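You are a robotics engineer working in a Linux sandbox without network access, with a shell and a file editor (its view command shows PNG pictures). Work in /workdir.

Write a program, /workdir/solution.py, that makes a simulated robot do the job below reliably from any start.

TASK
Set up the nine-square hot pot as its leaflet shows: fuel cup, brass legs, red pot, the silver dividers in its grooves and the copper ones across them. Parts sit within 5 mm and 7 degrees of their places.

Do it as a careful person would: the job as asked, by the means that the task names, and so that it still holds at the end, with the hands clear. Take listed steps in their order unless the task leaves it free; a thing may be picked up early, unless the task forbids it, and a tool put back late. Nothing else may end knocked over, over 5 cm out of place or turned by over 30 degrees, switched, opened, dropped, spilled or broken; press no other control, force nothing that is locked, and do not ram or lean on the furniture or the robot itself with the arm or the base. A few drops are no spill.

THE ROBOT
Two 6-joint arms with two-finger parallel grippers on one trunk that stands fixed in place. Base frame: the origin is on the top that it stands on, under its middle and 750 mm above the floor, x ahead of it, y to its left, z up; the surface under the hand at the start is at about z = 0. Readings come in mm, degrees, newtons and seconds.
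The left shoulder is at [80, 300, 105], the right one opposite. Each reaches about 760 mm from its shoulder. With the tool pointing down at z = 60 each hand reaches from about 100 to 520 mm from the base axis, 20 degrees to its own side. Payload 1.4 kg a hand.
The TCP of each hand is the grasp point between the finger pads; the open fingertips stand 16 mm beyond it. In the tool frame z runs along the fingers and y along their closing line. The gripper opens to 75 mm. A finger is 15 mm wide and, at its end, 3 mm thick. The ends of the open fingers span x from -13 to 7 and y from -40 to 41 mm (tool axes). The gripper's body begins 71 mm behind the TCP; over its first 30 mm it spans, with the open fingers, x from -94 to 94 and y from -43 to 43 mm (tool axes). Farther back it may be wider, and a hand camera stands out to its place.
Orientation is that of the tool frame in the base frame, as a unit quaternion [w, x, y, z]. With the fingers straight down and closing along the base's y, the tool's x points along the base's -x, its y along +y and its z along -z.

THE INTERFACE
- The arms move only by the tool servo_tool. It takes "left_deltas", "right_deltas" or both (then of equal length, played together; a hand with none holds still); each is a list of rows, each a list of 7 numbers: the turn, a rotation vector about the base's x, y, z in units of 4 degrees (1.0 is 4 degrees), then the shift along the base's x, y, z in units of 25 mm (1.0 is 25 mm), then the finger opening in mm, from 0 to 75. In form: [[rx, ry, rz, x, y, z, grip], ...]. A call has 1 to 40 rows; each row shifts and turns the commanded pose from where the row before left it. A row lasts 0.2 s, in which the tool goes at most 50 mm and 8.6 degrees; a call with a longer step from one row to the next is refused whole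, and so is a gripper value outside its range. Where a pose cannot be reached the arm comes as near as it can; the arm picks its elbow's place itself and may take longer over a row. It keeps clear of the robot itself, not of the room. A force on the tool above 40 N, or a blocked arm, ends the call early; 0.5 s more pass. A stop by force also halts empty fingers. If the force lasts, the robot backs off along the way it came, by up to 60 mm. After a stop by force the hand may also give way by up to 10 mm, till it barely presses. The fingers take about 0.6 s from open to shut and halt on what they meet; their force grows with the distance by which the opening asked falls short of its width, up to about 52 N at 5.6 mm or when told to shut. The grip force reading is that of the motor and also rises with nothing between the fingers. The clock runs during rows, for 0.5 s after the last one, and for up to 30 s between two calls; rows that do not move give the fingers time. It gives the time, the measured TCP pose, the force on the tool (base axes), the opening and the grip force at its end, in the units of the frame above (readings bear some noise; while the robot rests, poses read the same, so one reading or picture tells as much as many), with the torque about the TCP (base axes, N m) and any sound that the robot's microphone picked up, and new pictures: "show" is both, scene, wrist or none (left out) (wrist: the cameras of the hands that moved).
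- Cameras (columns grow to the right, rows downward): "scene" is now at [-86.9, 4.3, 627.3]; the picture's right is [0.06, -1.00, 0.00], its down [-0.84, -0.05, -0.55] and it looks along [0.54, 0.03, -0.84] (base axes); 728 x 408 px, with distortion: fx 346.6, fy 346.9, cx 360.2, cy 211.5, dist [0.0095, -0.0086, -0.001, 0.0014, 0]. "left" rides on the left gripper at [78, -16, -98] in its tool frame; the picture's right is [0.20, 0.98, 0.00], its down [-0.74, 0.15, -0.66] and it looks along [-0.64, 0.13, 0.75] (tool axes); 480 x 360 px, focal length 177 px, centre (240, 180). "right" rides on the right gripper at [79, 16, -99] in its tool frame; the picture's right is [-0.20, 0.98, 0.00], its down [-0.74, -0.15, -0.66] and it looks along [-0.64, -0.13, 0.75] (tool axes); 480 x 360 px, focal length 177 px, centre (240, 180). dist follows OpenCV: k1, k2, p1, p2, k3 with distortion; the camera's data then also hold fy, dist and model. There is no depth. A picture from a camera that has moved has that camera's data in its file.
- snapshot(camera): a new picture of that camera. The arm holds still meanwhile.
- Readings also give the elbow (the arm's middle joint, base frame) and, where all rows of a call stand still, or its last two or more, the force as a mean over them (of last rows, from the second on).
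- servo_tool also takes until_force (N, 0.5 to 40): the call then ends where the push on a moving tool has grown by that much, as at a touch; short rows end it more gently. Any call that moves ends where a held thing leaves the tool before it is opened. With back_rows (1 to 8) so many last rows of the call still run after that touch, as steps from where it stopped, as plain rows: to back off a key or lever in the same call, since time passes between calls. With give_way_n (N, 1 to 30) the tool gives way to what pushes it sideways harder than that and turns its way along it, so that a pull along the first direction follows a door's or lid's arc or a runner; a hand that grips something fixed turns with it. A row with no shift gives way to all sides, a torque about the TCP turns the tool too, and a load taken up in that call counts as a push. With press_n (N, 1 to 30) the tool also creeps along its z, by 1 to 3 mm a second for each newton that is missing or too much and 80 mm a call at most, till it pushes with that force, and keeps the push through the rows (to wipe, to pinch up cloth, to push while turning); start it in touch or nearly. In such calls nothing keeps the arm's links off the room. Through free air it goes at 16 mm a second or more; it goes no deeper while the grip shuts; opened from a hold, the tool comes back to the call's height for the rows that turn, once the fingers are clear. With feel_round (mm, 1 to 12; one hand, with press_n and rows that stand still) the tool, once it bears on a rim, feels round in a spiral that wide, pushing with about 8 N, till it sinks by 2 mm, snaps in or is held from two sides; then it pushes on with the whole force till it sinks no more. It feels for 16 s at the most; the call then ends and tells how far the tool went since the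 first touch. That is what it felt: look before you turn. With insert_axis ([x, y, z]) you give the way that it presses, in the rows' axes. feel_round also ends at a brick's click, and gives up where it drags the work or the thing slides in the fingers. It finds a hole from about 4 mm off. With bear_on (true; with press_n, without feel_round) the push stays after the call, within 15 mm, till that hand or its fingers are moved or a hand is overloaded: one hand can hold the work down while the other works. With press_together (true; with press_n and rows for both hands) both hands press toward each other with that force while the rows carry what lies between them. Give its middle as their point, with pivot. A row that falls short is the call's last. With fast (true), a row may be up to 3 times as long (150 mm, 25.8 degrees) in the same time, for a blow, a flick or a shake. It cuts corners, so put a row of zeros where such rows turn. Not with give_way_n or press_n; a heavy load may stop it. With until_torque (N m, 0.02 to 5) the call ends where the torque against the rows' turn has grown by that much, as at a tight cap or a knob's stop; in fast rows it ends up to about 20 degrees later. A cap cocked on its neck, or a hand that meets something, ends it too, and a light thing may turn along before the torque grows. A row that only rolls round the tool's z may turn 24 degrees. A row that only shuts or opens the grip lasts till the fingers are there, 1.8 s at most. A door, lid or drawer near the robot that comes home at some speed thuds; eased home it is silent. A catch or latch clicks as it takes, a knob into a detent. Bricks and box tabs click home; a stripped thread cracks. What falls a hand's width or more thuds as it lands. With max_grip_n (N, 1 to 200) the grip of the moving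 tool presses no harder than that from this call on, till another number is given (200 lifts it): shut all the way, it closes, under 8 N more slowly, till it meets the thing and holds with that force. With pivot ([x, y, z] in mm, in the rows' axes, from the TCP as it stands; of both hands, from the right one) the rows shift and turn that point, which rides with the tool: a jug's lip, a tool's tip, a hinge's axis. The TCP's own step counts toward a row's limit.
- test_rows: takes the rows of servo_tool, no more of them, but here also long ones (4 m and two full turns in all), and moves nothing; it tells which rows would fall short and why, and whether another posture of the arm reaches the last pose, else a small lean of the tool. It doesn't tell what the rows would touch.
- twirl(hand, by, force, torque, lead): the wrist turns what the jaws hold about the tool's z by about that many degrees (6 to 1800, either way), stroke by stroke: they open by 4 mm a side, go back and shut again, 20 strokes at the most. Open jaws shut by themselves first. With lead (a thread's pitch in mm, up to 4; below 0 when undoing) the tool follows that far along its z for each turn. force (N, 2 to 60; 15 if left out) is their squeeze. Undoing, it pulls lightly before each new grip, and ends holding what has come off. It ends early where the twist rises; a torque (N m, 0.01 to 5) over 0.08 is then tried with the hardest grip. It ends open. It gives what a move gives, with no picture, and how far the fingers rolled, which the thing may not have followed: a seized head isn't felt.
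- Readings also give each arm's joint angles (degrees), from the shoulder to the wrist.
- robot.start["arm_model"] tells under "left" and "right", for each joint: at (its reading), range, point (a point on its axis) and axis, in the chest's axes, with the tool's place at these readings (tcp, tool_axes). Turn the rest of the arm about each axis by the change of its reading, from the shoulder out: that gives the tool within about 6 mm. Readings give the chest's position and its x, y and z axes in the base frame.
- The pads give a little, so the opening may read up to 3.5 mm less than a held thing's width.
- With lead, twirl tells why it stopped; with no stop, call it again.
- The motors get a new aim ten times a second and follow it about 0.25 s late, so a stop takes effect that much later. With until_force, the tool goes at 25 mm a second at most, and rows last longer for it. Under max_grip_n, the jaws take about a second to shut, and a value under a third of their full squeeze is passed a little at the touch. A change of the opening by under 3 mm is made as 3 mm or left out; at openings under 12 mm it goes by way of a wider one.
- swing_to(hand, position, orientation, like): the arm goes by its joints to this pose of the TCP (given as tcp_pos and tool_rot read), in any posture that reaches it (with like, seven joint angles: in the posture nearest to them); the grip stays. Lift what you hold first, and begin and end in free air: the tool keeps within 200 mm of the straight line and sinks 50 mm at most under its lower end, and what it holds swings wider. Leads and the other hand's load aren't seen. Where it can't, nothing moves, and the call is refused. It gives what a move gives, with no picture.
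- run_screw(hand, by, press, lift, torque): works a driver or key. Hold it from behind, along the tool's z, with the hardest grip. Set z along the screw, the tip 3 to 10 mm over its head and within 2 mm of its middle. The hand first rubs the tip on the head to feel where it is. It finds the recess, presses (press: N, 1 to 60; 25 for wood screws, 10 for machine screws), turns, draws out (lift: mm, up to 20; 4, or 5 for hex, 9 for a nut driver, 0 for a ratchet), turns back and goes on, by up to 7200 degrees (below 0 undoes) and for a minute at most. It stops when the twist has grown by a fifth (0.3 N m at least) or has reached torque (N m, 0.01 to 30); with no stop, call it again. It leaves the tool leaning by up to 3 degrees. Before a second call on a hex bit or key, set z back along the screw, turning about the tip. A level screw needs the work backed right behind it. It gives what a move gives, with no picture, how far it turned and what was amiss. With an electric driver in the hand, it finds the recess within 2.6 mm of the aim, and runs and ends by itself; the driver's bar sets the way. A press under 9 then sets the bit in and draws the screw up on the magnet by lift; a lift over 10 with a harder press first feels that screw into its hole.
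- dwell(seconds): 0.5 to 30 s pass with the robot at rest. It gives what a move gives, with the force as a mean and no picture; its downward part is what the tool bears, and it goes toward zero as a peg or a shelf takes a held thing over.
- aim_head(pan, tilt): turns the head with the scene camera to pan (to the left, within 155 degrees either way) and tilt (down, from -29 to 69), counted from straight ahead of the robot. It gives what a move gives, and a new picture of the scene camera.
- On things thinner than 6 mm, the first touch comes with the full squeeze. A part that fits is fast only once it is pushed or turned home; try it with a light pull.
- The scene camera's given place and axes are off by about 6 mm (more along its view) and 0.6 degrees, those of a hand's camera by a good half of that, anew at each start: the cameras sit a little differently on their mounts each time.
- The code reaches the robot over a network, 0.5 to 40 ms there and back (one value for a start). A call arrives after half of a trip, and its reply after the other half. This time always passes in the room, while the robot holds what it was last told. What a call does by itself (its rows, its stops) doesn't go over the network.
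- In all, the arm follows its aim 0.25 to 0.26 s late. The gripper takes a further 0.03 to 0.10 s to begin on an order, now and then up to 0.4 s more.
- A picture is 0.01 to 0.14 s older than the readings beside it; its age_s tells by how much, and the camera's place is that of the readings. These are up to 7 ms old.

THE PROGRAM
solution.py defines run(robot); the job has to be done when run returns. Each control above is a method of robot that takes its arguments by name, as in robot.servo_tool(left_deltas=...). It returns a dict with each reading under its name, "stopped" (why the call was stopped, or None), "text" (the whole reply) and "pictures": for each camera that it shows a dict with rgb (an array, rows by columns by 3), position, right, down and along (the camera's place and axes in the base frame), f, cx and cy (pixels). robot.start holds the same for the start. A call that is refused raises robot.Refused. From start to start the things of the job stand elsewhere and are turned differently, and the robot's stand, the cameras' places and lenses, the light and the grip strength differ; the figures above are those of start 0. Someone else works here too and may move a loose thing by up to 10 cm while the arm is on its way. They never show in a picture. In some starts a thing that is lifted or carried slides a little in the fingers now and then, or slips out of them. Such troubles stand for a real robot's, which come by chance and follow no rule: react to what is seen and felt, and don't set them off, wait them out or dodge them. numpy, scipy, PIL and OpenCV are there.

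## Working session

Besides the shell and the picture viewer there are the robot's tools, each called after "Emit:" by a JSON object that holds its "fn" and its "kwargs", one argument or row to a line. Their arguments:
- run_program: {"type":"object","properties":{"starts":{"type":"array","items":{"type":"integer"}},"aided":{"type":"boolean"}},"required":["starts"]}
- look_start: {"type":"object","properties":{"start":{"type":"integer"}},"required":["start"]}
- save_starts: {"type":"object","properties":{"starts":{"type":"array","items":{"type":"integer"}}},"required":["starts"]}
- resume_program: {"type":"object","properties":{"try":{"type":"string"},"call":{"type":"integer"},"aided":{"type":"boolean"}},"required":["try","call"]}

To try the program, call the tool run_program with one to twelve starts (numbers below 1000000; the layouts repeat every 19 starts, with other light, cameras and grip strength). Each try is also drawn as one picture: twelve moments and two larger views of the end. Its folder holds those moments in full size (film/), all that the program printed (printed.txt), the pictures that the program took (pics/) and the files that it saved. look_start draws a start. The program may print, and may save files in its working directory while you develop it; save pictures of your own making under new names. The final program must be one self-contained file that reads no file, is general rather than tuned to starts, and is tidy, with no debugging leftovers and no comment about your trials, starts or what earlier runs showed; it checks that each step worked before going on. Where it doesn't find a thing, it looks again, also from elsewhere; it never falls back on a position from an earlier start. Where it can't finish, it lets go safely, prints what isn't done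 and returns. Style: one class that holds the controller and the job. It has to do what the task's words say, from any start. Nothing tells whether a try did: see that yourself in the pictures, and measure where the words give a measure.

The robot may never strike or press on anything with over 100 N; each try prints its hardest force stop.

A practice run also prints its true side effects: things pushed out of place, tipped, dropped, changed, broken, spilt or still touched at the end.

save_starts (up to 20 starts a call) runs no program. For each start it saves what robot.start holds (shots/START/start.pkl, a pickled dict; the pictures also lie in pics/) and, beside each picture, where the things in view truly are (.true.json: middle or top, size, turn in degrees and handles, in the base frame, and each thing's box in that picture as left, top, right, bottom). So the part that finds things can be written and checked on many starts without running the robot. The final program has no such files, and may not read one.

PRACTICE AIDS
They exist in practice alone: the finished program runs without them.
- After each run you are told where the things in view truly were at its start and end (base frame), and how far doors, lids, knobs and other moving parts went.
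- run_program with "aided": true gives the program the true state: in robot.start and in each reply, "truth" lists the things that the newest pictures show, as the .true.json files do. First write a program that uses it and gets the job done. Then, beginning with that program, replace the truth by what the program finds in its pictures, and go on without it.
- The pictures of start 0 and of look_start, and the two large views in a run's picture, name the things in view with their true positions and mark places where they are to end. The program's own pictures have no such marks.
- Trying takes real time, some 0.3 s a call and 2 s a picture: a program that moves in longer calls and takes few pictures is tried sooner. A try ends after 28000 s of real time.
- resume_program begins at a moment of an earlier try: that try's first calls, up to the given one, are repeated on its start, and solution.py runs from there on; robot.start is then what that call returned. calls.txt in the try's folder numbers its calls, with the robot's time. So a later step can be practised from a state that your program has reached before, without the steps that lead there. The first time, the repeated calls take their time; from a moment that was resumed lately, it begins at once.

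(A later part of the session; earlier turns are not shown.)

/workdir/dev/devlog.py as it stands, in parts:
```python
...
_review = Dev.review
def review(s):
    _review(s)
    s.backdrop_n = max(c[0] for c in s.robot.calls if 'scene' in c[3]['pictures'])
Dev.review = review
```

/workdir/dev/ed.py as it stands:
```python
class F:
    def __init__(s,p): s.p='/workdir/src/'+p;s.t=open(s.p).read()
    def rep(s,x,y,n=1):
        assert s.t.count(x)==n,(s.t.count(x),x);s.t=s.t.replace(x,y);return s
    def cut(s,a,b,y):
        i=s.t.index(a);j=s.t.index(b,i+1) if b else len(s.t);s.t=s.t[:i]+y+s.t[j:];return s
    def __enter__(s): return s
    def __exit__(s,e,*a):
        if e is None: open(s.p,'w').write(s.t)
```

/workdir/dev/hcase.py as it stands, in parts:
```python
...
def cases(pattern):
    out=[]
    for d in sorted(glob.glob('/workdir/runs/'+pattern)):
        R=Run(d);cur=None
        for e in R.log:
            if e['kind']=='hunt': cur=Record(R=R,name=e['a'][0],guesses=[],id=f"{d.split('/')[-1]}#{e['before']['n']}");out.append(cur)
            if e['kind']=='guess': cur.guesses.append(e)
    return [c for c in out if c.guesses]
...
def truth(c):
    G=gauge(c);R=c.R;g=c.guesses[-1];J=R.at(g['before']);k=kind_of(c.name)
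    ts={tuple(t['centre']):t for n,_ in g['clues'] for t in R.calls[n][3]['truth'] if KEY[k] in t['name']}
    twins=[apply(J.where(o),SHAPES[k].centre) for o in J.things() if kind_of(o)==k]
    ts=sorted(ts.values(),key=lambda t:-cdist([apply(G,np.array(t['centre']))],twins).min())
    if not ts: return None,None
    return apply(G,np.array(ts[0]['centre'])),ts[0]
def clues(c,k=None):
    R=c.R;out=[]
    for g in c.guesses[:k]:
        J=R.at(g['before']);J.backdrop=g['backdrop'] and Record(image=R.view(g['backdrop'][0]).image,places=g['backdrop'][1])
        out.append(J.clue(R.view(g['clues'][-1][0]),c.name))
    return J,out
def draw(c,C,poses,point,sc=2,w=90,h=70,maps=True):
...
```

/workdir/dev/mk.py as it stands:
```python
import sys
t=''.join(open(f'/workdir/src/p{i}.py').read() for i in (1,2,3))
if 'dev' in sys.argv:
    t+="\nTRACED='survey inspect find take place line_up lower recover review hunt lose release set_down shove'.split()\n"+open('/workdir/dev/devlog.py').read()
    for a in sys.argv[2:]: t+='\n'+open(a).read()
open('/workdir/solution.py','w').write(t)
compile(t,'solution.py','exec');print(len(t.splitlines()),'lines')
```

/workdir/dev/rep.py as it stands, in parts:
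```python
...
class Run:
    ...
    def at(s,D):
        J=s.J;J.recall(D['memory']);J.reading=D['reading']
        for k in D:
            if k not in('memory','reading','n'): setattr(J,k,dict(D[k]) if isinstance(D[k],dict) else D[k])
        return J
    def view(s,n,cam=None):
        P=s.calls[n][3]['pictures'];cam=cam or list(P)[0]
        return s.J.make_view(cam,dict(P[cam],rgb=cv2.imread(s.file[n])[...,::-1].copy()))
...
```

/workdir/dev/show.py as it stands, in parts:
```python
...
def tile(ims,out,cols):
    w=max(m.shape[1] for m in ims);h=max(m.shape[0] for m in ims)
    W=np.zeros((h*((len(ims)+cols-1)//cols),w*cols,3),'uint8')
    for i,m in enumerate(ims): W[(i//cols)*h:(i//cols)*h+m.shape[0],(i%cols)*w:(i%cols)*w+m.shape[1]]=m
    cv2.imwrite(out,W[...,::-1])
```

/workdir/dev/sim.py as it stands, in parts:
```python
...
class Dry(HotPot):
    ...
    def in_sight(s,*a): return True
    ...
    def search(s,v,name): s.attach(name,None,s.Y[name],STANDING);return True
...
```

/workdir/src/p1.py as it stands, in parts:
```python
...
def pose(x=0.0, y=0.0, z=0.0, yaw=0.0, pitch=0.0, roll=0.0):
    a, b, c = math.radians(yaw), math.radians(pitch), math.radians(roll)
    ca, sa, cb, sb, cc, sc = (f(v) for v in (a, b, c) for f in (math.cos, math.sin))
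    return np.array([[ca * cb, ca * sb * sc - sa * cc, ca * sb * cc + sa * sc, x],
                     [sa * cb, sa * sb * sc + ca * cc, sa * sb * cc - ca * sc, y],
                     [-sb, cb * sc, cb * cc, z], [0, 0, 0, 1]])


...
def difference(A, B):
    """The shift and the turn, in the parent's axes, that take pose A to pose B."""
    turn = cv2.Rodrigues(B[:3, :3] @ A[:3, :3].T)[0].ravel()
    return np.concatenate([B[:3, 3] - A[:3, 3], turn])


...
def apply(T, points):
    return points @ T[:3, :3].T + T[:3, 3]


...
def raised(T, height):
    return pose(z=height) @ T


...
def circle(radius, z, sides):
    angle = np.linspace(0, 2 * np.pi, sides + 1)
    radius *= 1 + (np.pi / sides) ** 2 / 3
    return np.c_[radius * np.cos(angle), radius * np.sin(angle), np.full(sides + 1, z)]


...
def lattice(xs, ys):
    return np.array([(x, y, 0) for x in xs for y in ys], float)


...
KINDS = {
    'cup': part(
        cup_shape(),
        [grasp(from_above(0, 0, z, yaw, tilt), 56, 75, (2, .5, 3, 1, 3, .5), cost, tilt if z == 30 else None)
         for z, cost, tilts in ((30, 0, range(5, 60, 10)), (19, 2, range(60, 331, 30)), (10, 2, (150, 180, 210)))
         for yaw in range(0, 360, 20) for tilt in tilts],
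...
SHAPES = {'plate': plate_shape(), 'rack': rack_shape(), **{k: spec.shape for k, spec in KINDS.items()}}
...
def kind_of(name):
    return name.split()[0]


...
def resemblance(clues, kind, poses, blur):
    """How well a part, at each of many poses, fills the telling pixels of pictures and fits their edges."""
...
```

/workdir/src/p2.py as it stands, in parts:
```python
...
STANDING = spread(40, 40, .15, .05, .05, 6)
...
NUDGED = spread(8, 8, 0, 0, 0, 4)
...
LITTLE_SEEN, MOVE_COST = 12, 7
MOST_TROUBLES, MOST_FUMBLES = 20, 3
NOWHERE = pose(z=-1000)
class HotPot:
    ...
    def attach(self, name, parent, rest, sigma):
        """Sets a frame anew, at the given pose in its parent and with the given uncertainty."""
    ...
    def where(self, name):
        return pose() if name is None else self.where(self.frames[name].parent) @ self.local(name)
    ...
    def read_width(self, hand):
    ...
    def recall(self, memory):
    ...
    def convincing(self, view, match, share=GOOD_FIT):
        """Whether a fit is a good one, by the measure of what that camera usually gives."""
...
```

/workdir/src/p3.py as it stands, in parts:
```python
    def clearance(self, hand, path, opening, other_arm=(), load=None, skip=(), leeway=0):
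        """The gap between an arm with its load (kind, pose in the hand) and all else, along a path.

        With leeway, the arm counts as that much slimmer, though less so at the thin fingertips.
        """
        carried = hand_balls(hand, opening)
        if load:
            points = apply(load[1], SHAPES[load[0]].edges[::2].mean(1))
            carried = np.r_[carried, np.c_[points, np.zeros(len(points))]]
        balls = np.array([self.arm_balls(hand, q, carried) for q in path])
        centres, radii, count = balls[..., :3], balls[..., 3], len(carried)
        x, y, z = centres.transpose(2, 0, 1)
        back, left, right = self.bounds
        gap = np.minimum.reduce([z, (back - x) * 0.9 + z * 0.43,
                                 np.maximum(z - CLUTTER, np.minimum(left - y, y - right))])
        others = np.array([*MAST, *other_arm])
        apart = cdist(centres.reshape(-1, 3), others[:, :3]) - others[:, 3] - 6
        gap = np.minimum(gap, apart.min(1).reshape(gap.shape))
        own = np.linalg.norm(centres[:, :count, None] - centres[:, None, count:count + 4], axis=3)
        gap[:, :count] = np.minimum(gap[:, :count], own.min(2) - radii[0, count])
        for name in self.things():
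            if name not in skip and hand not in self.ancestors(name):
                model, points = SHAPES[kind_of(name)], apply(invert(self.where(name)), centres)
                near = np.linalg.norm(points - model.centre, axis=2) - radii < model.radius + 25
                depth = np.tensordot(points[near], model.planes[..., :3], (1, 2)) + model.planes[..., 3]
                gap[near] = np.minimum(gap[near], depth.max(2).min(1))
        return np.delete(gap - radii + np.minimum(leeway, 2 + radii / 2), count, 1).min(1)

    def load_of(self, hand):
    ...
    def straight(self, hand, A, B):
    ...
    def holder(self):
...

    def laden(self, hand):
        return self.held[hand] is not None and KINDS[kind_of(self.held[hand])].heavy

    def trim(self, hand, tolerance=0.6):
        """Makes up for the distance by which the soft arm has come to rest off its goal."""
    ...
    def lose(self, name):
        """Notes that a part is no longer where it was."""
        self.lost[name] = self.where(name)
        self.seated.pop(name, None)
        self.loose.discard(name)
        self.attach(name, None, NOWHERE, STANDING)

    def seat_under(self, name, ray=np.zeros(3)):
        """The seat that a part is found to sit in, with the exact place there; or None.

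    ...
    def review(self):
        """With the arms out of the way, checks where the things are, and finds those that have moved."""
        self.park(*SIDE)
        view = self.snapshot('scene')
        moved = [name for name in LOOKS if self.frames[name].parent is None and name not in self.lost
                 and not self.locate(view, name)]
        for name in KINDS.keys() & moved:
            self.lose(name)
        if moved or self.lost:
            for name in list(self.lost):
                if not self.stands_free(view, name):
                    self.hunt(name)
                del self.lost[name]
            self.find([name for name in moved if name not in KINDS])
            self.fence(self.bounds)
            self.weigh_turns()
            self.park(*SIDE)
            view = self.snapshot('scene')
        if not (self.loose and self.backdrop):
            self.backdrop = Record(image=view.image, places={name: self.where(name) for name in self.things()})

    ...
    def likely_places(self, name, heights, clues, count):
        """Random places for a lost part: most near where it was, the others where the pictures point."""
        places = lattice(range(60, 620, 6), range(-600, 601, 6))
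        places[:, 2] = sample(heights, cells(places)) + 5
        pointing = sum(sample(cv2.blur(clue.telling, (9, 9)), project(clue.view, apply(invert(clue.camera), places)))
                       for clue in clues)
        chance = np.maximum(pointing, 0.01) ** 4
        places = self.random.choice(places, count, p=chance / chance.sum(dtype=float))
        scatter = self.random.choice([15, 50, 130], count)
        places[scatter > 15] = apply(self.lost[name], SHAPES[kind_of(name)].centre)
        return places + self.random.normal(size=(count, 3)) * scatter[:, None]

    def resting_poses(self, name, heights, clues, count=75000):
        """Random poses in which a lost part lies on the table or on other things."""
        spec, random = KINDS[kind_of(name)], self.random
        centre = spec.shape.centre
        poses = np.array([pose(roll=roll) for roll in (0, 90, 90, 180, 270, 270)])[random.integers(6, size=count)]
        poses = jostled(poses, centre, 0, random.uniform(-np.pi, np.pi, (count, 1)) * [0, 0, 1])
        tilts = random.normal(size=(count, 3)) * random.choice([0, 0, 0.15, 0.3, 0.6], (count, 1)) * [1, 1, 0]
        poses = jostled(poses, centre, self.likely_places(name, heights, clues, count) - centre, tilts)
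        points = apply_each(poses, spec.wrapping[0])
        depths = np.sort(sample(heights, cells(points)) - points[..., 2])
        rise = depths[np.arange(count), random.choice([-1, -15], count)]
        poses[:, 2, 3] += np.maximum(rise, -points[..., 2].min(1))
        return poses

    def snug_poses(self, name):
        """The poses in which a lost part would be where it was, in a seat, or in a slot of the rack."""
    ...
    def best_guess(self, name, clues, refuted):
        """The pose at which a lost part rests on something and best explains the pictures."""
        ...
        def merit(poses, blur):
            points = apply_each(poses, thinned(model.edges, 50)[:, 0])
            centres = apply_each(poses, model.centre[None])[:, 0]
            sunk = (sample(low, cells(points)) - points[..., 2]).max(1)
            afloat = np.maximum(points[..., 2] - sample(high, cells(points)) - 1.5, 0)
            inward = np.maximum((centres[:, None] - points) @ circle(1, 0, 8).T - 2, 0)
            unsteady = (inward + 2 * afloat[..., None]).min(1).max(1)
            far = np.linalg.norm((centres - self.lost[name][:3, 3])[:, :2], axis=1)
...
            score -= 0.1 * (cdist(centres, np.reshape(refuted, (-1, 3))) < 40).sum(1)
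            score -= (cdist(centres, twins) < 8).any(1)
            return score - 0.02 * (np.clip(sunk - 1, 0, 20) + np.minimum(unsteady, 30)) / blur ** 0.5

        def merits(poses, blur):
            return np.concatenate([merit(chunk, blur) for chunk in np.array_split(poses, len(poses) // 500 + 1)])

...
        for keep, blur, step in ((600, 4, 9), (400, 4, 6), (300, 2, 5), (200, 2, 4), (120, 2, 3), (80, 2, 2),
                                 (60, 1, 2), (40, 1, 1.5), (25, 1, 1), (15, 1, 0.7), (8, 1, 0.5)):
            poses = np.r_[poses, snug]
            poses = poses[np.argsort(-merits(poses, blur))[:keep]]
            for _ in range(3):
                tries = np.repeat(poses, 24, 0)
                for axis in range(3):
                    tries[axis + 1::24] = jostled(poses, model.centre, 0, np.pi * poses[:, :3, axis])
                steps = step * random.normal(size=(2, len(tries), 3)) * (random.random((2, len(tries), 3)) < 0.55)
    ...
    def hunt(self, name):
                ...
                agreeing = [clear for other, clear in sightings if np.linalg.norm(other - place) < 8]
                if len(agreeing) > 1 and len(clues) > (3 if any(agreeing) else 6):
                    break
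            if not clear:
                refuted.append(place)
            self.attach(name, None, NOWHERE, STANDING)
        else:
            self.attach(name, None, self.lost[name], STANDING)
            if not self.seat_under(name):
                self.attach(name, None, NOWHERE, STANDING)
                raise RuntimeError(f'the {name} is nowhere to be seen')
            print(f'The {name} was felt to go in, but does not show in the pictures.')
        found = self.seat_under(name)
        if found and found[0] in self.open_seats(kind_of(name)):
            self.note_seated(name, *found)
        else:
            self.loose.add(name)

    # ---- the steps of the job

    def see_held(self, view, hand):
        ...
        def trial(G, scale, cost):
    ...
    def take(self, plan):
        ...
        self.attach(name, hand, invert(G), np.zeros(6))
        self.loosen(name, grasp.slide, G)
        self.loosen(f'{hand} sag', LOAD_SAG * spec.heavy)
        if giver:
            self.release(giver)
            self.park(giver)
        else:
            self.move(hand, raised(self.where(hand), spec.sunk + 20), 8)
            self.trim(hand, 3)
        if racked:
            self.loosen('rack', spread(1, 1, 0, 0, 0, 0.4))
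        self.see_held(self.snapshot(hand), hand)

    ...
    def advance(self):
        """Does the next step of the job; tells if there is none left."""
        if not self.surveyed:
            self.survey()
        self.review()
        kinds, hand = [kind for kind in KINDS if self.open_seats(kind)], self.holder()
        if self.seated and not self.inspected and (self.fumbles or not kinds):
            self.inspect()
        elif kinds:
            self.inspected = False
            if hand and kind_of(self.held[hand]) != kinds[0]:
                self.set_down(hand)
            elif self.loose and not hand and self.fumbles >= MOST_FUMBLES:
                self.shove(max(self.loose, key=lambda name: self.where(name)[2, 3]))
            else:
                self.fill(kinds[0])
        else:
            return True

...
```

```bash
cd /workdir/dev && grep -A40 "^#421 t" ../runs/027_start1015/trace.txt | grep "guess\|copper 1" | head -20; cat > t62.py <<'EOF'
exec(open('/workdir/dev/hcase.py').read())
c=[c for c in cases('027_start1015') if c.id.endswith('#421')][0]
J,C=clues(c,4);p,t=truth(c);print(p,t)
T=c.guesses[3]['T']
tile(draw(c,C,[T],p,sc=2,w=80,h=60),'/workdir/dev/a.png',4)
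EOF
python t62.py
```

```text
#421 t=1022 hunt copper 1
     guess [308. -99.  91.] [0.63, -0.49, 0.6]
     guess [281. -79. 110.] [-0.3, 0.19, 0.94]
     #424 r copper 1  share 0.72 surprise 0.92 evidence 11.15 moved [-0.  -1.1 -0.5] [-1.   0.3 -0.3]
     guess [264. -28. 156.] [0.17, -0.52, 0.84]
     #426 r copper 1  share 0.74 surprise 0.71 evidence 11.30 moved [ 0.  -0.4 -0.5] [ 0.5 -0.3 -0.2]
     guess [256. -13. 109.] [-0.06, -0.97, -0.22]
     #428 r copper 1  share 0.57 surprise 1.82 evidence -0.26 moved [1.7 0.9 0.5] [ 0.2  1.9 -0.7]
     guess [288. -41. 116.] [-0.78, 0.52, 0.35]
     #431 l copper 1  share 0.64 surprise 1.42 evidence 3.90 moved [ 0.5 -0.1  0.7] [ 0.6 -2.  -0.4]
     guess [273. 612.  26.] [-0.02, 0.33, -0.94]
     #434 r copper 1  share 0.87 surprise 1.18 evidence 15.27 moved [0.7 0.1 0.2] [ 0.  -0.2  0.1]
[265.2 -86.2 147. ] {'name': 'copper divider', 'centre': [269.0, -91.0, 147.0], 'size': [176.0, 3.0, 52.0], 'yaw': -90.0, 'tilt': 33, 'foot_top_z': [110.0, 184.0]}
```

View /workdir/dev/a.png

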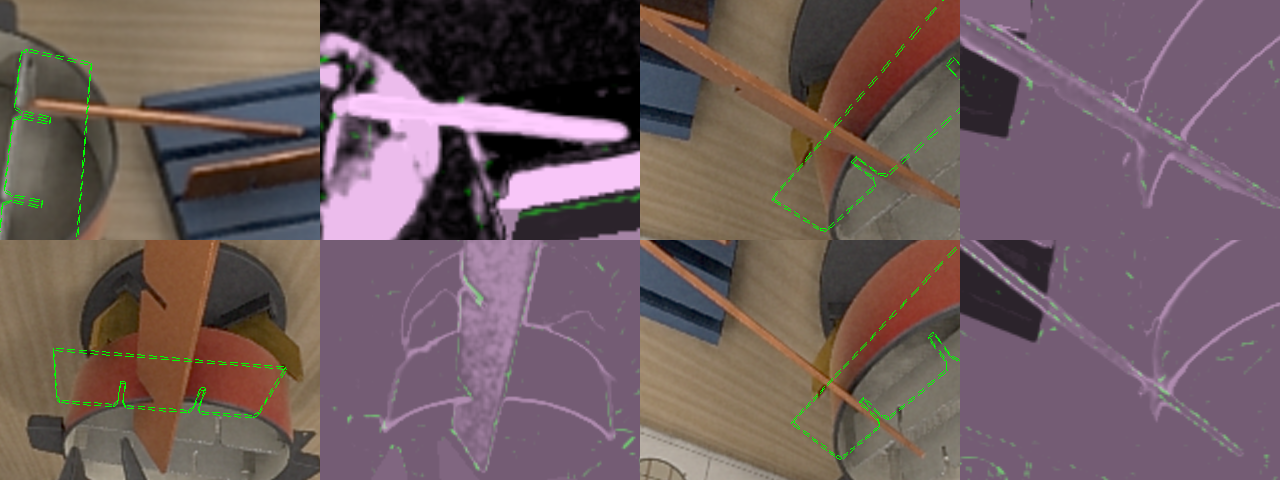

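```bash
cd /workdir/dev && cat > t63.py <<'EOF'
exec(open('/workdir/dev/rep.py').read().split("if __name__")[0])
for d in sys.argv[1:]:
    R=Run(d);s=''
    for e in R.log:
        if e['kind']=='snap' and e['camera']=='scene' and 'pot' in e['before']['seated']:
            J=R.at(e['before']);v=R.view(e['pic'])
            if not J.in_sight(v,'pot'): s+=' -';continue
            m=J.trial(v,'pot');s+=f" {m.share:.2f}{'' if J.convincing(v,m) else '!'}"
    print(d,f"usual {np.median(J.shares['scene']):.2f}",s,flush=True)
EOF
(python t63.py 023_start48 023_start49 023_start51 023_start52 023_start53 023_start54 023_start55 023_start56 023_start63 023_start64 023_start65 027_start1015 > o1.txt 2>&1 &); python t63.py 024_start50 024_start66 024_start67 024_start69 024_start70 024_start71 024_start72 025_start68 025_start70 025_start73 025_start74 026_start1013 027_start1019 027_start1017; sleep 5; cat o1.txt
```

```text
024_start50 usual 0.89  0.88 0.89 0.92 0.90 0.90 0.91
024_start66 usual 0.89  0.94 0.93 0.93 0.92 0.92
024_start67 usual 0.87  0.96 0.95 0.95 0.97 0.93 0.93
024_start69 usual 0.87  0.82 0.85 0.84 0.82 0.84 0.89
024_start70 usual 0.86  0.89 0.89 0.92 0.88 0.89 0.91 0.89 0.87 0.88 0.81 0.81 0.81 0.79 0.81 0.80 0.80 0.81 0.85 0.86 0.87 0.86 0.87 0.87 0.84 0.87 0.84 0.83 0.86 0.88 0.88 0.86 0.84 0.84 0.85 0.86 0.87 0.88 0.87 0.86 0.86 0.85 0.85 0.84 0.86 0.86 0.87 0.87 0.87 0.87 0.86 0.89 0.87 0.86 0.87 0.87
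024_start71 usual 0.89  0.91 0.93 0.91 0.92 0.92
024_start72 usual 0.88  0.93 0.90 0.91 0.92 0.90 0.91
025_start68 usual 0.86  0.87 0.88 0.85 0.87 0.90 0.86 0.90 0.90
025_start70 usual 0.89  0.88 0.90 0.87 0.87 0.90 0.92
025_start73 usual 0.86  0.91 0.91 0.86 0.84 0.87 0.88 0.83 0.90 0.84 0.84 0.86
025_start74 usual 0.84  0.89 0.88 0.85 0.86 0.89 0.89 0.89 0.90
026_start1013 usual 0.89  0.87 0.89 0.89 0.89 0.81 0.91 0.90 0.89 0.89 0.89 0.88 0.88
027_start1019 usual 0.88  0.91 0.82 0.83 0.89 0.90 0.89 0.90 0.91 0.90 0.92 0.92
027_start1017 usual 0.86  0.93 0.95 0.94 0.93 0.95 0.92 0.93 0.94 0.94 0.93 0.93 0.94 0.88 0.91
023_start48 usual 0.87  0.92 0.90 0.91 0.90 0.92
023_start49 usual 0.86  0.91 0.92 0.92 0.89 0.93
023_start51 usual 0.90  0.89 0.89 0.86 0.88 0.89
023_start52 usual 0.86  0.90 0.89 0.87 0.86 0.89
023_start53 usual 0.87  0.89 0.90 0.90 0.88 0.90
023_start54 usual 0.85  0.90 0.89 0.87 0.84 0.86
023_start55 usual 0.87  0.90 0.91 0.90 0.90 0.88
023_start56 usual 0.87  0.89 0.87 0.90 0.86 0.86
023_start63 usual 0.85  0.87 0.90 0.88 0.86 0.83
023_start64 usual 0.84  0.90 0.84 0.84 0.79 0.83
023_start65 usual 0.89  0.91 0.88 0.91 0.92 0.92
027_start1015 usual 0.84  0.90 0.86 0.87 0.88 0.87 0.87 0.87 0.88 0.88 0.87 0.88 0.88 0.88 0.89 0.88 0.88 0.87 0.91 0.90 0.91 0.92 0.93 0.91 0.91 0.92 0.92 0.92 0.91 0.92 0.92 0.71 0.73 0.71 0.38! 0.44! 0.37! 0.42! 0.43! 0.91 0.91 0.90
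```

```bash
cd /workdir/dev && cat > e_v9.py <<'EOF'
from ed import *
with F('p2.py') as f:
    f.rep("MOST_TROUBLES, MOST_FUMBLES = 20, 3","MOST_TROUBLES, MOST_FUMBLES = 28, 3")
with F('p3.py') as f:
    f.rep("""        for name in KINDS.keys() & moved:
""","""        if 'pot' in self.seated and 'plate' not in moved and self.in_sight(view, 'pot'):
            moved += ['pot'] * (not self.convincing(view, self.trial(view, 'pot', NUDGED)))
        for name in KINDS.keys() & moved:
""")
    f.rep("""            if not self.seat_under(name):
                self.attach""","""            if name == 'pot' or not self.seat_under(name):
                self.attach""")
    f.rep("""        else:
            self.loose.add(name)
""","""        else:
            self.loose.add(name)
            self.inspected = False
""")
    f.rep("(self.fumbles or not kinds)","(self.fumbles or self.loose or not kinds)")
    f.rep("""        places = lattice(range(60, 620, 6), range(-600, 601, 6))
""","""        back, left, right = self.bounds
        places = lattice(np.arange(60, back + 40, 6), np.arange(right - 60, left + 60, 6))
""")
    f.rep("""            score = resemblance(clues, kind_of(name), poses, blur) - 0.004 * np.clip(far - 70, 0, 220)
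""","""            beyond = np.maximum(centres[:, [0, 1, 1]] * [1, 1, -1] - np.multiply(self.bounds, [1, 1, -1]), 0).sum(1)
            score = resemblance(clues, kind_of(name), poses, blur)
            score -= 0.004 * np.clip(far - 70, 0, 220) + 0.008 * beyond
""")
    f.rep("""        poses, snug = self.resting_poses(name, low, clues), self.snug_poses(name)
""","""        poses = np.r_[self.resting_poses(name, low, clues, 60000), self.resting_poses(name, heights, clues, 20000)]
        snug = self.snug_poses(name)
""")
    f.rep("def resting_poses(self, name, heights, clues, count=75000):","def resting_poses(self, name, heights, clues, count):")
    f.rep("""    def laden(self, hand):
""","""    def sidestep(self, hand):
        \"\"\"Moves a hand that is close beside something to where it can rise freely.\"\"\"
        here = self.where(hand)

        def gaps(T):
            path = self.straight(hand, here, T) + self.straight(hand, T, raised(T, 110))
            return self.clearance(hand, path, self.read_width(hand), load=self.load_of(hand))

        if gaps(here).min() < 3:
            spots = [here] + [pose(*way) @ here for radius in (12, 28) for way in circle(radius, 0, 12)[1:]]
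            self.move(hand, min(spots, key=lambda T: np.square(np.minimum(gaps(T) - 12, 0)).mean()), 5)

    def laden(self, hand):
""")
    f.rep("""            self.trim(hand, 3)
""","""            self.trim(hand, 3)
            self.sidestep(hand)
""")
EOF
python e_v9.py; cd ..; python dev/mk.py; cd dev; cat > t64.py <<'EOF'
exec(open('/workdir/dev/rep.py').read().split("if __name__")[0])
R=Run('027_start1015')
e=[e for e in R.log if e['kind']=='take' and e['before']['n']==639][0]
J=R.at(e['before'])
def move(h,T,p):
    print(difference(J.where(h),T)[:3]);path=J.straight(h,J.where(h),T)+J.straight(h,T,raised(T,110));print(J.clearance(h,path,51,load=J.load_of(h)))
J.move=move;J.sidestep('right')
# does it trigger in ordinary picks?
for d in sys.argv[1:]:
    R=Run(d);s=''
    for i,e in enumerate(R.log):
        if e['kind']=='fit' and any(e['before']['held'].values()) and not any(R.log[i-2]['before']['held'].values()):
            J=R.at(e['before']);h=J.holder();T=J.where(h)
            s+=f" {J.clearance(h,J.straight(h,T,raised(T,110)),J.read_width(h),load=J.load_of(h)).min():.0f}"
    print(d,s,flush=True)
EOF
python t64.py 024_start66 024_start67 024_start69 024_start71 024_start72 025_start68 025_start70 025_start73 025_start74 023_start48 023_start49 023_start51 023_start52 023_start53 023_start54 023_start55 023_start56 023_start63 023_start64 023_start65
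```

```text
2009 lines
[-14.3 -24.8   0. ]
[-3.4  4.5 10.6 12.5 12.5 20.6 21.7 21.6 21.6 21.5 21.5 21.5 21.4 21.4 21.4 25.1]
024_start66  16 19 18 18 19 23 18 18 16 16
024_start67  15 19 17 18 15 22 18 17 18
024_start69  18 17 18 16 17 15 16 17 19
024_start71  17 19 15 18 18 23 18 19 19 18
024_start72  17 16 16 15 18 19 22 16 18 17
025_start68  17 18 19 19 19 24 17 18
025_start70  17 18 16 16 17 25 18 18 18 19
025_start73  15 18 16 17 17 23 18 16
025_start74  15 17 16 18 18 25 17 15
023_start48  12 16 16 17 16 23 17 15 20 19
023_start49  16 17 19 16 19 23 16 14
023_start51  16 16 16 17 16 20 20 19 17 19
023_start52  19 19 16 18 16 21 17 17 16 20
023_start53  17 16 17 17 19 24 17 17 17
023_start54  12 18 19 18 19 18 18 17
023_start55  15 18 17 16 16 22 18 18
023_start56  11 20 17 18 17 21 17 16
023_start63  15 18 17 17 18 22 17 16 20 19
023_start64  14 17 15 18 17 21 19 19 13 10
023_start65  20 18 16 18 18 23 17 19 18
```

```bash
cd /workdir/dev && cat > e_v9b.py <<'EOF'
from ed import *
with F('p3.py') as f:
    f.cut("    def sidestep(","    def laden(",'''    def sidestep(self, hand):
        """Moves a hand that is close beside something to a spot nearby from where it can rise freely."""
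        def gaps(A, B):
            return self.clearance(hand, self.straight(hand, A, B), self.read_width(hand), load=self.load_of(hand))

        here = self.where(hand)
        if gaps(here, raised(here, 110)).min() < 4:
            for T in (pose(*way) @ here for radius in (12, 24, 36) for way in circle(radius, 0, 12)[1:]):
                aside = gaps(here, T)
                if aside.min() > aside[0] - 0.5 and gaps(T, raised(T, 110)).min() > 9:
                    self.move(hand, T, 5)
                    return

''')
EOF
python e_v9b.py; cd ..; python dev/mk.py; cd dev; python t64.py; cat > t65.py <<'EOF'
# hunt replay on chosen cases: RUN#call ...
exec(open('/workdir/dev/hcase.py').read())
import itertools
for d,ids in itertools.groupby(sys.argv[1:],key=lambda a:a.split('#')[0]):
  ids=list(ids)
  for c in cases(d):
    if c.id not in ids: continue
    p,t=truth(c);k=kind_of(c.name);J,C=clues(c,4);s='';t0=time.time()
    for seed in (1,2):
        J.random=np.random.default_rng(seed)
        T=J.best_guess(c.name,C,[])
        s+=f" {np.linalg.norm(apply(T,SHAPES[k].centre)-p):3.0f}/{np.degrees(np.arccos(np.clip(T[2,2],-1,1))):3.0f} ({resemblance(C,k,T[None],1)[0]:.2f})"
    print(f"{c.id:18s} {c.name:9s} true tilt {t['tilt']:5.0f} |{s} {time.time()-t0:.0f}s",flush=True)
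EOF
python t65.py 027_start1015#421 027_start1015#664 027_start1015#721
```

```text
2010 lines
[-21.3 -12.3   0. ]
[-3.4  1.5  9.4 10.6 10.6 11.1 11.1 11.1 15.1 14.2 14.1 14.1 14.1 14.1 14.  14. ]
027_start1015#421  copper 1  true tilt    33 |  58/ 32 (0.21)  55/147 (0.20) 87s
027_start1015#664  pot       true tilt     4 | 196/172 (-0.11) 205/ 83 (-0.03) 96s
027_start1015#721  pot       true tilt     4 | 218/127 (-0.08) 238/105 (-0.09) 92s
```

```bash
cd /workdir/dev && cat > t66.py <<'EOF'
exec(open('/workdir/dev/hcase.py').read())
for c in cases('027_start1015'):
    if c.id not in sys.argv[1:]: continue
    for g in c.guesses: g['backdrop']=None
    p,t=truth(c);k=kind_of(c.name);J,C=clues(c,4);s='';t0=time.time()
    for n in (1,4):
        J.random=np.random.default_rng(1)
        T=J.best_guess(c.name,C[:n],[])
        s+=f" {np.linalg.norm(apply(T,SHAPES[k].centre)-p):3.0f}/{np.degrees(np.arccos(np.clip(T[2,2],-1,1))):3.0f} ({resemblance(C[:n],k,T[None],1)[0]:.2f})"
    print(f"{c.id:18s} {c.name:9s} true tilt {t['tilt']:5.0f} |{s} {time.time()-t0:.0f}s",flush=True)
    m=J.search(C[0].view,'pot');J.recall(m.memory);print(m.share,J.where('pot')[:3,3],p,resemblance(C[:1],k,J.where('pot')[None],1),resemblance(C,k,J.where('pot')[None],1))
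EOF
python t66.py 027_start1015#664 & python t66.py 027_start1015#721; wait
```

```text
027_start1015#721  pot       true tilt     4 | 146/ 77 (0.10)   8/  3 (0.62) 67s
027_start1015#664  pot       true tilt     4 | 145/ 80 (0.07)   6/  3 (0.69) 66s
0.7994921959363473 [282.5 224.6  -0. ] [279.  222.2  39. ] [0.3] [0.3]
0.8005350765758377 [282.2 224.8  -0. ] [279.  222.2  39. ] [0.3] [0.3]
```

```bash
cd /workdir/dev && cat > e_v9c.py <<'EOF'
from ed import *
with F('p3.py') as f:
    f.rep("""        if not (self.loose and self.backdrop):
""","""        if not self.backdrop or not (self.loose or self.fumbles):
""")
    f.rep("""                self.attach(name, None, NOWHERE, STANDING)
                raise RuntimeError(f'the {name} is nowhere to be seen')
""","""                self.attach(name, None, NOWHERE, STANDING)
                self.backdrop = None
                raise RuntimeError(f'the {name} is nowhere to be seen')
""")
t=open('devlog.py').read()
t=t.replace("""    _review(s)
    s.backdrop_n = max(""","""    old = s.backdrop
    _review(s)
    if s.backdrop is not old: s.backdrop_n = max(""")
open('devlog.py','w').write(t)
EOF
python e_v9c.py; cd ..; python dev/mk.py dev; cp -r src bak/src_v9
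```

```text
2150 lines
```

Emit:
{"fn": "run_program", "kwargs": {
  "starts": [75,76,77,78,79,80,81,82,83,84,85,86]
}}

```text
start 75: the program ran to its end; ended at 808 s after 395 calls; force stops 0; side effects: none; picture: runs/028_start75/film.png
truly, at the start (base frame, mm): cast iron stove plate middle [280.0, 31.0, 14.0], turned 158.0 degrees; fuel cup middle [481.0, 87.0, 19.0], turned 73.0 degrees; brass stove leg middle [431.0, -271.0, 54.0], turned -82.0 degrees; brass stove leg middle [419.0, -179.0, 54.0], turned -82.0 degrees; brass stove leg middle [473.0, -265.0, 54.0], turned -82.0 degrees; brass stove leg middle [461.0, -174.0, 54.0], turned -82.0 degrees; red hot pot middle [339.0, 317.0, 32.0], turned 2.0 degrees; silver divider middle [281.0, -244.0, 34.0], turned -82.0 degrees; silver divider middle [316.0, -239.0, 34.0], turned -82.0 degrees; copper divider middle [350.0, -235.0, 34.0], turned -82.0 degrees; copper divider middle [385.0, -230.0, 34.0], turned -82.0 degrees; blue drying rack middle [374.0, -232.0, 11.0], turned -82.0 degrees; end board middle [294.0, -445.0, 24.0], turned -90.0 degrees; square dish middle [387.0, 478.0, 14.0], turned -84.0 degrees; grooved side board middle [390.0, -495.0, 29.0], turned -90.0 degrees; grooved side board middle [342.0, -495.0, 29.0], turned -90.0 degrees
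truly, at the end (base frame, mm): cast iron stove plate middle [280.0, 31.0, 14.0], turned 158.0 degrees; brass stove leg middle [210.0, 0.0, 58.0], turned -157.0 degrees; brass stove leg middle [250.0, 102.0, 58.0], turned 113.0 degrees; red hot pot middle [280.0, 32.0, 120.0], turned -22.0 degrees; silver divider middle [293.0, 62.0, 118.0], turned -22.0 degrees; silver divider middle [268.0, 1.0, 118.0], turned -22.0 degrees; copper divider middle [311.0, 19.0, 118.0], turned 68.0 degrees; copper divider middle [249.0, 45.0, 118.0], turned 68.0 degrees; end board middle [294.0, -445.0, 24.0], turned -90.0 degrees; grooved side board middle [342.0, -495.0, 29.0], turned -90.0 degrees; small triangular dish middle [257.0, 492.0, 14.0], turned -170.0 degrees; end board middle [294.0, -545.0, 24.0], turned -90.0 degrees; green drying rack middle [342.0, -495.0, 1.0], turned -90.0 degrees; grooved side board middle [390.0, -495.0, 29.0], turned -90.0 degrees; ribbed drain board middle [177.0, -500.0, -1.0], turned -86.0 degrees; square dish middle [387.0, 478.0, 14.0], turned -84.0 degrees
The hot pot is set up.
cpu 162.155924242 calls 395 t 807.8

start 76: the program ran to its end; ended at 810 s after 394 calls; force stops 0; side effects: none; picture: runs/028_start76/film.png
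truly, at the start (base frame, mm): cast iron stove plate middle [300.0, 35.0, 14.0], turned -116.0 degrees; fuel cup middle [482.0, 125.0, 19.0], turned 88.0 degrees; brass stove leg middle [445.0, -276.0, 54.0], turned -89.0 degrees; brass stove leg middle [443.0, -184.0, 54.0], turned -89.0 degrees; brass stove leg middle [488.0, -275.0, 54.0], turned -89.0 degrees; brass stove leg middle [486.0, -183.0, 54.0], turned -89.0 degrees; red hot pot middle [338.0, 314.0, 32.0], turned -3.0 degrees; silver divider middle [299.0, -233.0, 34.0], turned -89.0 degrees; silver divider middle [334.0, -232.0, 34.0], turned -89.0 degrees; copper divider middle [369.0, -231.0, 34.0], turned -89.0 degrees; copper divider middle [404.0, -231.0, 34.0], turned -89.0 degrees; blue drying rack middle [393.0, -231.0, 11.0], turned -89.0 degrees; end board middle [294.0, -445.0, 24.0], turned -90.0 degrees; square dish middle [387.0, 478.0, 14.0], turned -84.0 degrees; grooved side board middle [390.0, -495.0, 29.0], turned -90.0 degrees; grooved side board middle [342.0, -495.0, 29.0], turned -90.0 degrees
truly, at the end (base frame, mm): cast iron stove plate middle [300.0, 35.0, 14.0], turned -116.0 degrees; brass stove leg middle [227.0, 9.0, 58.0], turned -161.0 degrees; brass stove leg middle [274.0, 107.0, 58.0], turned 109.0 degrees; red hot pot middle [301.0, 34.0, 120.0], turned -24.0 degrees; silver divider middle [315.0, 64.0, 118.0], turned -24.0 degrees; silver divider middle [288.0, 4.0, 118.0], turned -24.0 degrees; copper divider middle [272.0, 48.0, 118.0], turned 66.0 degrees; copper divider middle [331.0, 21.0, 118.0], turned -115.0 degrees; end board middle [294.0, -445.0, 24.0], turned -90.0 degrees; small triangular dish middle [257.0, 492.0, 14.0], turned -170.0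 degrees; grooved side board middle [342.0, -495.0, 29.0], turned -90.0 degrees; end board middle [294.0, -545.0, 24.0], turned -90.0 degrees; green drying rack middle [342.0, -495.0, 1.0], turned -90.0 degrees; grooved side board middle [390.0, -495.0, 29.0], turned -90.0 degrees; ribbed drain board middle [177.0, -500.0, -1.0], turned -86.0 degrees; square dish middle [387.0, 478.0, 14.0], turned -84.0 degrees
The hot pot is set up.
cpu 159.434548036 calls 394 t 810.1

start 77: the program ran to its end; ended at 906 s after 441 calls; force stops 0; side effects: none; picture: runs/028_start77/film.png
truly, at the start (base frame, mm): cast iron stove plate middle [413.0, 10.0, 14.0], turned -7.0 degrees; fuel cup middle [497.0, 165.0, 19.0], turned 90.0 degrees; brass stove leg middle [361.0, -272.0, 54.0], turned -90.0 degrees; brass stove leg middle [362.0, -180.0, 54.0], turned -90.0 degrees; brass stove leg middle [404.0, -272.0, 54.0], turned -90.0 degrees; brass stove leg middle [405.0, -180.0, 54.0], turned -90.0 degrees; red hot pot middle [308.0, 268.0, 32.0], turned 1.0 degrees; silver divider middle [216.0, -225.0, 34.0], turned -90.0 degrees; silver divider middle [251.0, -225.0, 34.0], turned -90.0 degrees; copper divider middle [286.0, -225.0, 34.0], turned -90.0 degrees; copper divider middle [321.0, -225.0, 34.0], turned -90.0 degrees; blue drying rack middle [310.0, -225.0, 11.0], turned -90.0 degrees; end board middle [294.0, -445.0, 24.0], turned -90.0 degrees; square dish middle [387.0, 478.0, 14.0], turned -84.0 degrees; grooved side board middle [390.0, -495.0, 29.0], turned -90.0 degrees; grooved side board middle [342.0, -495.0, 29.0], turned -90.0 degrees
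truly, at the end (base frame, mm): cast iron stove plate middle [413.0, 10.0, 14.0], turned -7.0 degrees; brass stove leg middle [352.0, -38.0, 58.0], turned -142.0 degrees; brass stove leg middle [365.0, 71.0, 58.0], turned 128.0 degrees; red hot pot middle [411.0, 11.0, 120.0], turned -7.0 degrees; silver divider middle [407.0, -22.0, 118.0], turned -7.0 degrees; silver divider middle [415.0, 43.0, 118.0], turned -7.0 degrees; copper divider middle [444.0, 7.0, 118.0], turned -97.0 degrees; copper divider middle [379.0, 15.0, 118.0], turned -97.0 degrees; end board middle [294.0, -445.0, 24.0], turned -90.0 degrees; small triangular dish middle [257.0, 492.0, 14.0], turned -170.0 degrees; grooved side board middle [342.0, -495.0, 29.0], turned -90.0 degrees; end board middle [294.0, -545.0, 24.0], turned -90.0 degrees; green drying rack middle [342.0, -495.0, 1.0], turned -90.0 degrees; grooved side board middle [390.0, -495.0, 29.0], turned -90.0 degrees; ribbed drain board middle [177.0, -500.0, -1.0], turned -86.0 degrees; square dish middle [387.0, 478.0, 14.0], turned -84.0 degrees
   #209 STOPPED stopped in row 8 (left hand): the held thing left the tool; the commanded pose is now the measured one
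Trouble: the left arm stopped short: stopped in row 8 (left hand): the held thing left the tool; the commanded pose is now the measured one.
The hot pot is set up.
cpu 182.612102719 calls 441 t 905.7

start 78: the program ran to its end; ended at 743 s after 354 calls; force stops 0; side effects: none; picture: runs/028_start78/film.png
truly, at the start (base frame, mm): cast iron stove plate middle [236.0, 2.0, 14.0], turned -179.0 degrees; fuel cup middle [464.0, 25.0, 19.0], turned -43.0 degrees; brass stove leg middle [462.0, -273.0, 54.0], turned -86.0 degrees; brass stove leg middle [455.0, -181.0, 54.0], turned -86.0 degrees; brass stove leg middle [505.0, -269.0, 54.0], turned -86.0 degrees; brass stove leg middle [498.0, -178.0, 54.0], turned -86.0 degrees; red hot pot middle [265.0, 236.0, 32.0], turned 1.0 degrees; silver divider middle [314.0, -238.0, 34.0], turned -86.0 degrees; silver divider middle [349.0, -235.0, 34.0], turned -86.0 degrees; copper divider middle [384.0, -232.0, 34.0], turned -86.0 degrees; copper divider middle [418.0, -230.0, 34.0], turned -86.0 degrees; blue drying rack middle [407.0, -230.0, 11.0], turned -86.0 degrees; end board middle [294.0, -445.0, 24.0], turned -90.0 degrees; square dish middle [387.0, 478.0, 14.0], turned -84.0 degrees; grooved side board middle [390.0, -495.0, 29.0], turned -90.0 degrees; grooved side board middle [342.0, -495.0, 29.0], turned -90.0 degrees
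truly, at the end (base frame, mm): cast iron stove plate middle [236.0, 2.0, 14.0], turned -179.0 degrees; brass stove leg middle [181.0, 56.0, 58.0], turned 136.0 degrees; brass stove leg middle [183.0, -54.0, 58.0], turned -134.0 degrees; red hot pot middle [234.0, 2.0, 120.0], turned 2.0 degrees; silver divider middle [235.0, -31.0, 118.0], turned -178.0 degrees; silver divider middle [232.0, 35.0, 118.0], turned 2.0 degrees; copper divider middle [201.0, 2.0, 118.0], turned -88.0 degrees; copper divider middle [267.0, 3.0, 118.0], turned 92.0 degrees; end board middle [294.0, -445.0, 24.0], turned -90.0 degrees; grooved side board middle [342.0, -495.0, 29.0], turned -90.0 degrees; small triangular dish middle [257.0, 492.0, 14.0], turned -170.0 degrees; end board middle [294.0, -545.0, 24.0], turned -90.0 degrees; green drying rack middle [342.0, -495.0, 1.0], turned -90.0 degrees; grooved side board middle [390.0, -495.0, 29.0], turned -90.0 degrees; ribbed drain board middle [177.0, -500.0, -1.0], turned -86.0 degrees; square dish middle [387.0, 478.0, 14.0], turned -84.0 degrees
The hot pot is set up.
cpu 155.159873816 calls 354 t 743.3

start 79: the program ran to its end; ended at 846 s after 404 calls; force stops 0; side effects: none; picture: runs/028_start79/film.png
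truly, at the start (base frame, mm): cast iron stove plate middle [213.0, -10.0, 14.0], turned -32.0 degrees; fuel cup middle [432.0, 23.0, 19.0], turned 83.0 degrees; brass stove leg middle [377.0, -314.0, 54.0], turned -88.0 degrees; brass stove leg middle [374.0, -222.0, 54.0], turned -88.0 degrees; brass stove leg middle [420.0, -313.0, 54.0], turned -88.0 degrees; brass stove leg middle [417.0, -221.0, 54.0], turned -88.0 degrees; red hot pot middle [331.0, 266.0, 32.0], turned 2.0 degrees; silver divider middle [231.0, -272.0, 34.0], turned -88.0 degrees; silver divider middle [266.0, -271.0, 34.0], turned -88.0 degrees; copper divider middle [301.0, -270.0, 34.0], turned -88.0 degrees; copper divider middle [336.0, -269.0, 34.0], turned -88.0 degrees; blue drying rack middle [325.0, -269.0, 11.0], turned -88.0 degrees; square dish middle [337.0, 428.0, 14.0], turned -84.0 degrees; small triangular dish middle [447.0, 480.0, 14.0], turned -82.0 degrees; end board middle [244.0, -495.0, 24.0], turned -90.0 degrees; grooved side board middle [340.0, -545.0, 29.0], turned -90.0 degrees
truly, at the end (base frame, mm): cast iron stove plate middle [213.0, -10.0, 14.0], turned -32.0 degrees; brass stove leg middle [137.0, -27.0, 58.0], turned -167.0 degrees; brass stove leg middle [196.0, 65.0, 58.0], turned 103.0 degrees; red hot pot middle [213.0, -9.0, 120.0], turned -33.0 degrees; silver divider middle [230.0, 19.0, 118.0], turned -33.0 degrees; silver divider middle [194.0, -36.0, 118.0], turned -33.0 degrees; copper divider middle [241.0, -26.0, 118.0], turned -123.0 degrees; copper divider middle [184.0, 9.0, 118.0], turned 57.0 degrees; end board middle [244.0, -495.0, 24.0], turned -90.0 degrees; grooved side board middle [292.0, -545.0, 29.0], turned -90.0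 degrees; grooved side board middle [340.0, -545.0, 29.0], turned -90.0 degrees; small triangular dish middle [207.0, 442.0, 14.0], turned -170.0 degrees; green drying rack middle [292.0, -545.0, 1.0], turned -90.0 degrees; end board middle [244.0, -595.0, 24.0], turned -90.0 degrees; square dish middle [337.0, 428.0, 14.0], turned -84.0 degrees; lacquer tray middle [267.0, 615.0, 9.0], turned -90.0 degrees
The hot pot is set up.
cpu 158.713664131 calls 404 t 845.9

start 80: the program ran to its end; ended at 1122 s after 468 calls; force stops 0; side effects: none; picture: runs/028_start80/film.png
truly, at the start (base frame, mm): cast iron stove plate middle [261.0, 30.0, 14.0], turned 173.0 degrees; fuel cup middle [448.0, 83.0, 19.0], turned 91.0 degrees; brass stove leg middle [395.0, -257.0, 54.0], turned -93.0 degrees; brass stove leg middle [400.0, -165.0, 54.0], turned -93.0 degrees; brass stove leg middle [438.0, -259.0, 54.0], turned -93.0 degrees; brass stove leg middle [443.0, -167.0, 54.0], turned -93.0 degrees; red hot pot middle [258.0, 268.0, 32.0], turned -180.0 degrees; silver divider middle [252.0, -203.0, 34.0], turned -93.0 degrees; silver divider middle [287.0, -205.0, 34.0], turned -93.0 degrees; copper divider middle [322.0, -207.0, 34.0], turned -93.0 degrees; copper divider middle [357.0, -209.0, 34.0], turned -93.0 degrees; blue drying rack middle [346.0, -208.0, 11.0], turned -93.0 degrees; end board middle [294.0, -445.0, 24.0], turned -90.0 degrees; square dish middle [387.0, 478.0, 14.0], turned -84.0 degrees; grooved side board middle [390.0, -495.0, 29.0], turned -90.0 degrees; grooved side board middle [342.0, -495.0, 29.0], turned -90.0 degrees
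truly, at the end (base frame, mm): cast iron stove plate middle [261.0, 30.0, 14.0], turned 173.0 degrees; brass stove leg middle [200.0, -17.0, 58.0], turned -143.0 degrees; brass stove leg middle [214.0, 91.0, 58.0], turned 128.0 degrees; red hot pot middle [260.0, 30.0, 120.0], turned 173.0 degrees; silver divider middle [255.0, -2.0, 118.0], turned -7.0 degrees; silver divider middle [263.0, 63.0, 118.0], turned -7.0 degrees; copper divider middle [226.0, 35.0, 118.0], turned -98.0 degrees; copper divider middle [292.0, 26.0, 118.0], turned -98.0 degrees; end board middle [294.0, -445.0, 24.0], turned -90.0 degrees; small triangular dish middle [257.0, 492.0, 14.0], turned -170.0 degrees; grooved side board middle [342.0, -495.0, 29.0], turned -90.0 degrees; end board middle [294.0, -545.0, 24.0], turned -90.0 degrees; green drying rack middle [342.0, -495.0, 1.0], turned -90.0 degrees; grooved side board middle [390.0, -495.0, 29.0], turned -90.0 degrees; ribbed drain board middle [177.0, -500.0, -1.0], turned -86.0 degrees; square dish middle [387.0, 478.0, 14.0], turned -84.0 degrees
Trouble: the silver 2 has turned in the fingers.
Trouble: the silver 2 is not between the fingers.
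Trouble: the silver 2 has turned in the fingers.
!! found silver 2 at [168. 206.   2.] tilt 89 true None tilt None  cpu 114
The hot pot is set up.
cpu 289.506623071 calls 468 t 1121.6

start 81: the simulator could not run this start; take another

start 82: the program ran to its end; ended at 735 s after 361 calls; force stops 0; side effects: none; picture: runs/028_start82/film.png
truly, at the start (base frame, mm): cast iron stove plate middle [326.0, 56.0, 14.0], turned 8.0 degrees; fuel cup middle [489.0, 152.0, 19.0], turned 88.0 degrees; brass stove leg middle [325.0, -233.0, 54.0], turned -74.0 degrees; brass stove leg middle [299.0, -145.0, 54.0], turned -74.0 degrees; brass stove leg middle [366.0, -221.0, 54.0], turned -74.0 degrees; brass stove leg middle [341.0, -133.0, 54.0], turned -74.0 degrees; red hot pot middle [383.0, 303.0, 32.0], turned 0.0 degrees; silver divider middle [172.0, -228.0, 34.0], turned -74.0 degrees; silver divider middle [206.0, -219.0, 34.0], turned -74.0 degrees; copper divider middle [240.0, -209.0, 34.0], turned -74.0 degrees; copper divider middle [273.0, -199.0, 34.0], turned -74.0 degrees; blue drying rack middle [263.0, -203.0, 11.0], turned -74.0 degrees; end board middle [294.0, -445.0, 24.0], turned -90.0 degrees; square dish middle [387.0, 478.0, 14.0], turned -84.0 degrees; grooved side board middle [390.0, -495.0, 29.0], turned -90.0 degrees; grooved side board middle [342.0, -495.0, 29.0], turned -90.0 degrees
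truly, at the end (base frame, mm): cast iron stove plate middle [326.0, 56.0, 14.0], turned 8.0 degrees; brass stove leg middle [280.0, -6.0, 58.0], turned -127.0 degrees; brass stove leg middle [265.0, 102.0, 58.0], turned 143.0 degrees; red hot pot middle [325.0, 56.0, 120.0], turned 8.0 degrees; silver divider middle [320.0, 89.0, 118.0], turned 8.0 degrees; silver divider middle [329.0, 24.0, 118.0], turned -172.0 degrees; copper divider middle [358.0, 61.0, 118.0], turned -82.0 degrees; copper divider middle [292.0, 51.0, 118.0], turned -82.0 degrees; end board middle [294.0, -445.0, 24.0], turned -90.0 degrees; grooved side board middle [342.0, -495.0, 29.0], turned -90.0 degrees; small triangular dish middle [257.0, 492.0, 14.0], turned -170.0 degrees; end board middle [294.0, -545.0, 24.0], turned -90.0 degrees; green drying rack middle [342.0, -495.0, 1.0], turned -90.0 degrees; grooved side board middle [390.0, -495.0, 29.0], turned -90.0 degrees; ribbed drain board middle [177.0, -500.0, -1.0], turned -86.0 degrees; square dish middle [387.0, 478.0, 14.0], turned -84.0 degrees
The hot pot is set up.
cpu 153.329517746 calls 361 t 735.0

start 83: the simulator could not run this start; take another

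start 84: the simulator could not run this start; take another

start 85: the program ran to its end; ended at 819 s after 379 calls; force stops 0; side effects: none; picture: runs/028_start85/film.png
truly, at the start (base frame, mm): cast iron stove plate middle [237.0, -61.0, 14.0], turned -107.0 degrees; fuel cup middle [432.0, 5.0, 19.0], turned 3.0 degrees; brass stove leg middle [417.0, -359.0, 54.0], turned -84.0 degrees; brass stove leg middle [408.0, -268.0, 54.0], turned -84.0 degrees; brass stove leg middle [460.0, -355.0, 54.0], turned -84.0 degrees; brass stove leg middle [451.0, -264.0, 54.0], turned -84.0 degrees; red hot pot middle [346.0, 195.0, 32.0], turned -1.0 degrees; silver divider middle [268.0, -328.0, 34.0], turned -84.0 degrees; silver divider middle [303.0, -324.0, 34.0], turned -84.0 degrees; copper divider middle [338.0, -321.0, 34.0], turned -84.0 degrees; copper divider middle [373.0, -317.0, 34.0], turned -84.0 degrees; blue drying rack middle [362.0, -318.0, 11.0], turned -84.0 degrees; square dish middle [387.0, 378.0, 14.0], turned -84.0 degrees; small triangular dish middle [497.0, 430.0, 14.0], turned -82.0 degrees; small triangular dish middle [257.0, 392.0, 14.0], turned -170.0 degrees; end board middle [294.0, -545.0, 24.0], turned -90.0 degrees
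truly, at the end (base frame, mm): cast iron stove plate middle [237.0, -61.0, 14.0], turned -107.0 degrees; fuel cup middle [237.0, -61.0, 31.0], turned -24.0 degrees; brass stove leg middle [305.0, -24.0, 58.0], turned 28.0 degrees; brass stove leg middle [169.0, -98.0, 58.0], turned -152.0 degrees; brass stove leg middle [201.0, 7.0, 58.0], turned 118.0 degrees; red hot pot middle [237.0, -59.0, 120.0], turned -17.0 degrees; silver divider middle [246.0, -27.0, 118.0], turned -17.0 degrees; silver divider middle [227.0, -90.0, 118.0], turned -17.0 degrees; copper divider middle [205.0, -48.0, 118.0], turned -108.0 degrees; copper divider middle [268.0, -68.0, 118.0], turned 73.0 degrees; end board middle [294.0, -545.0, 24.0], turned -90.0 degrees; small triangular dish middle [257.0, 392.0, 14.0], turned -170.0 degrees; lacquer tray middle [317.0, 565.0, 9.0], turned -90.0 degrees; grooved side board middle [342.0, -595.0, 29.0], turned -90.0 degrees; square dish middle [387.0, 378.0, 14.0], turned -84.0 degrees; green drying rack middle [342.0, -595.0, 1.0], turned -90.0 degrees
The hot pot is set up.
cpu 185.658205637 calls 379 t 819.1

start 86: the simulator could not run this start; take another
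```

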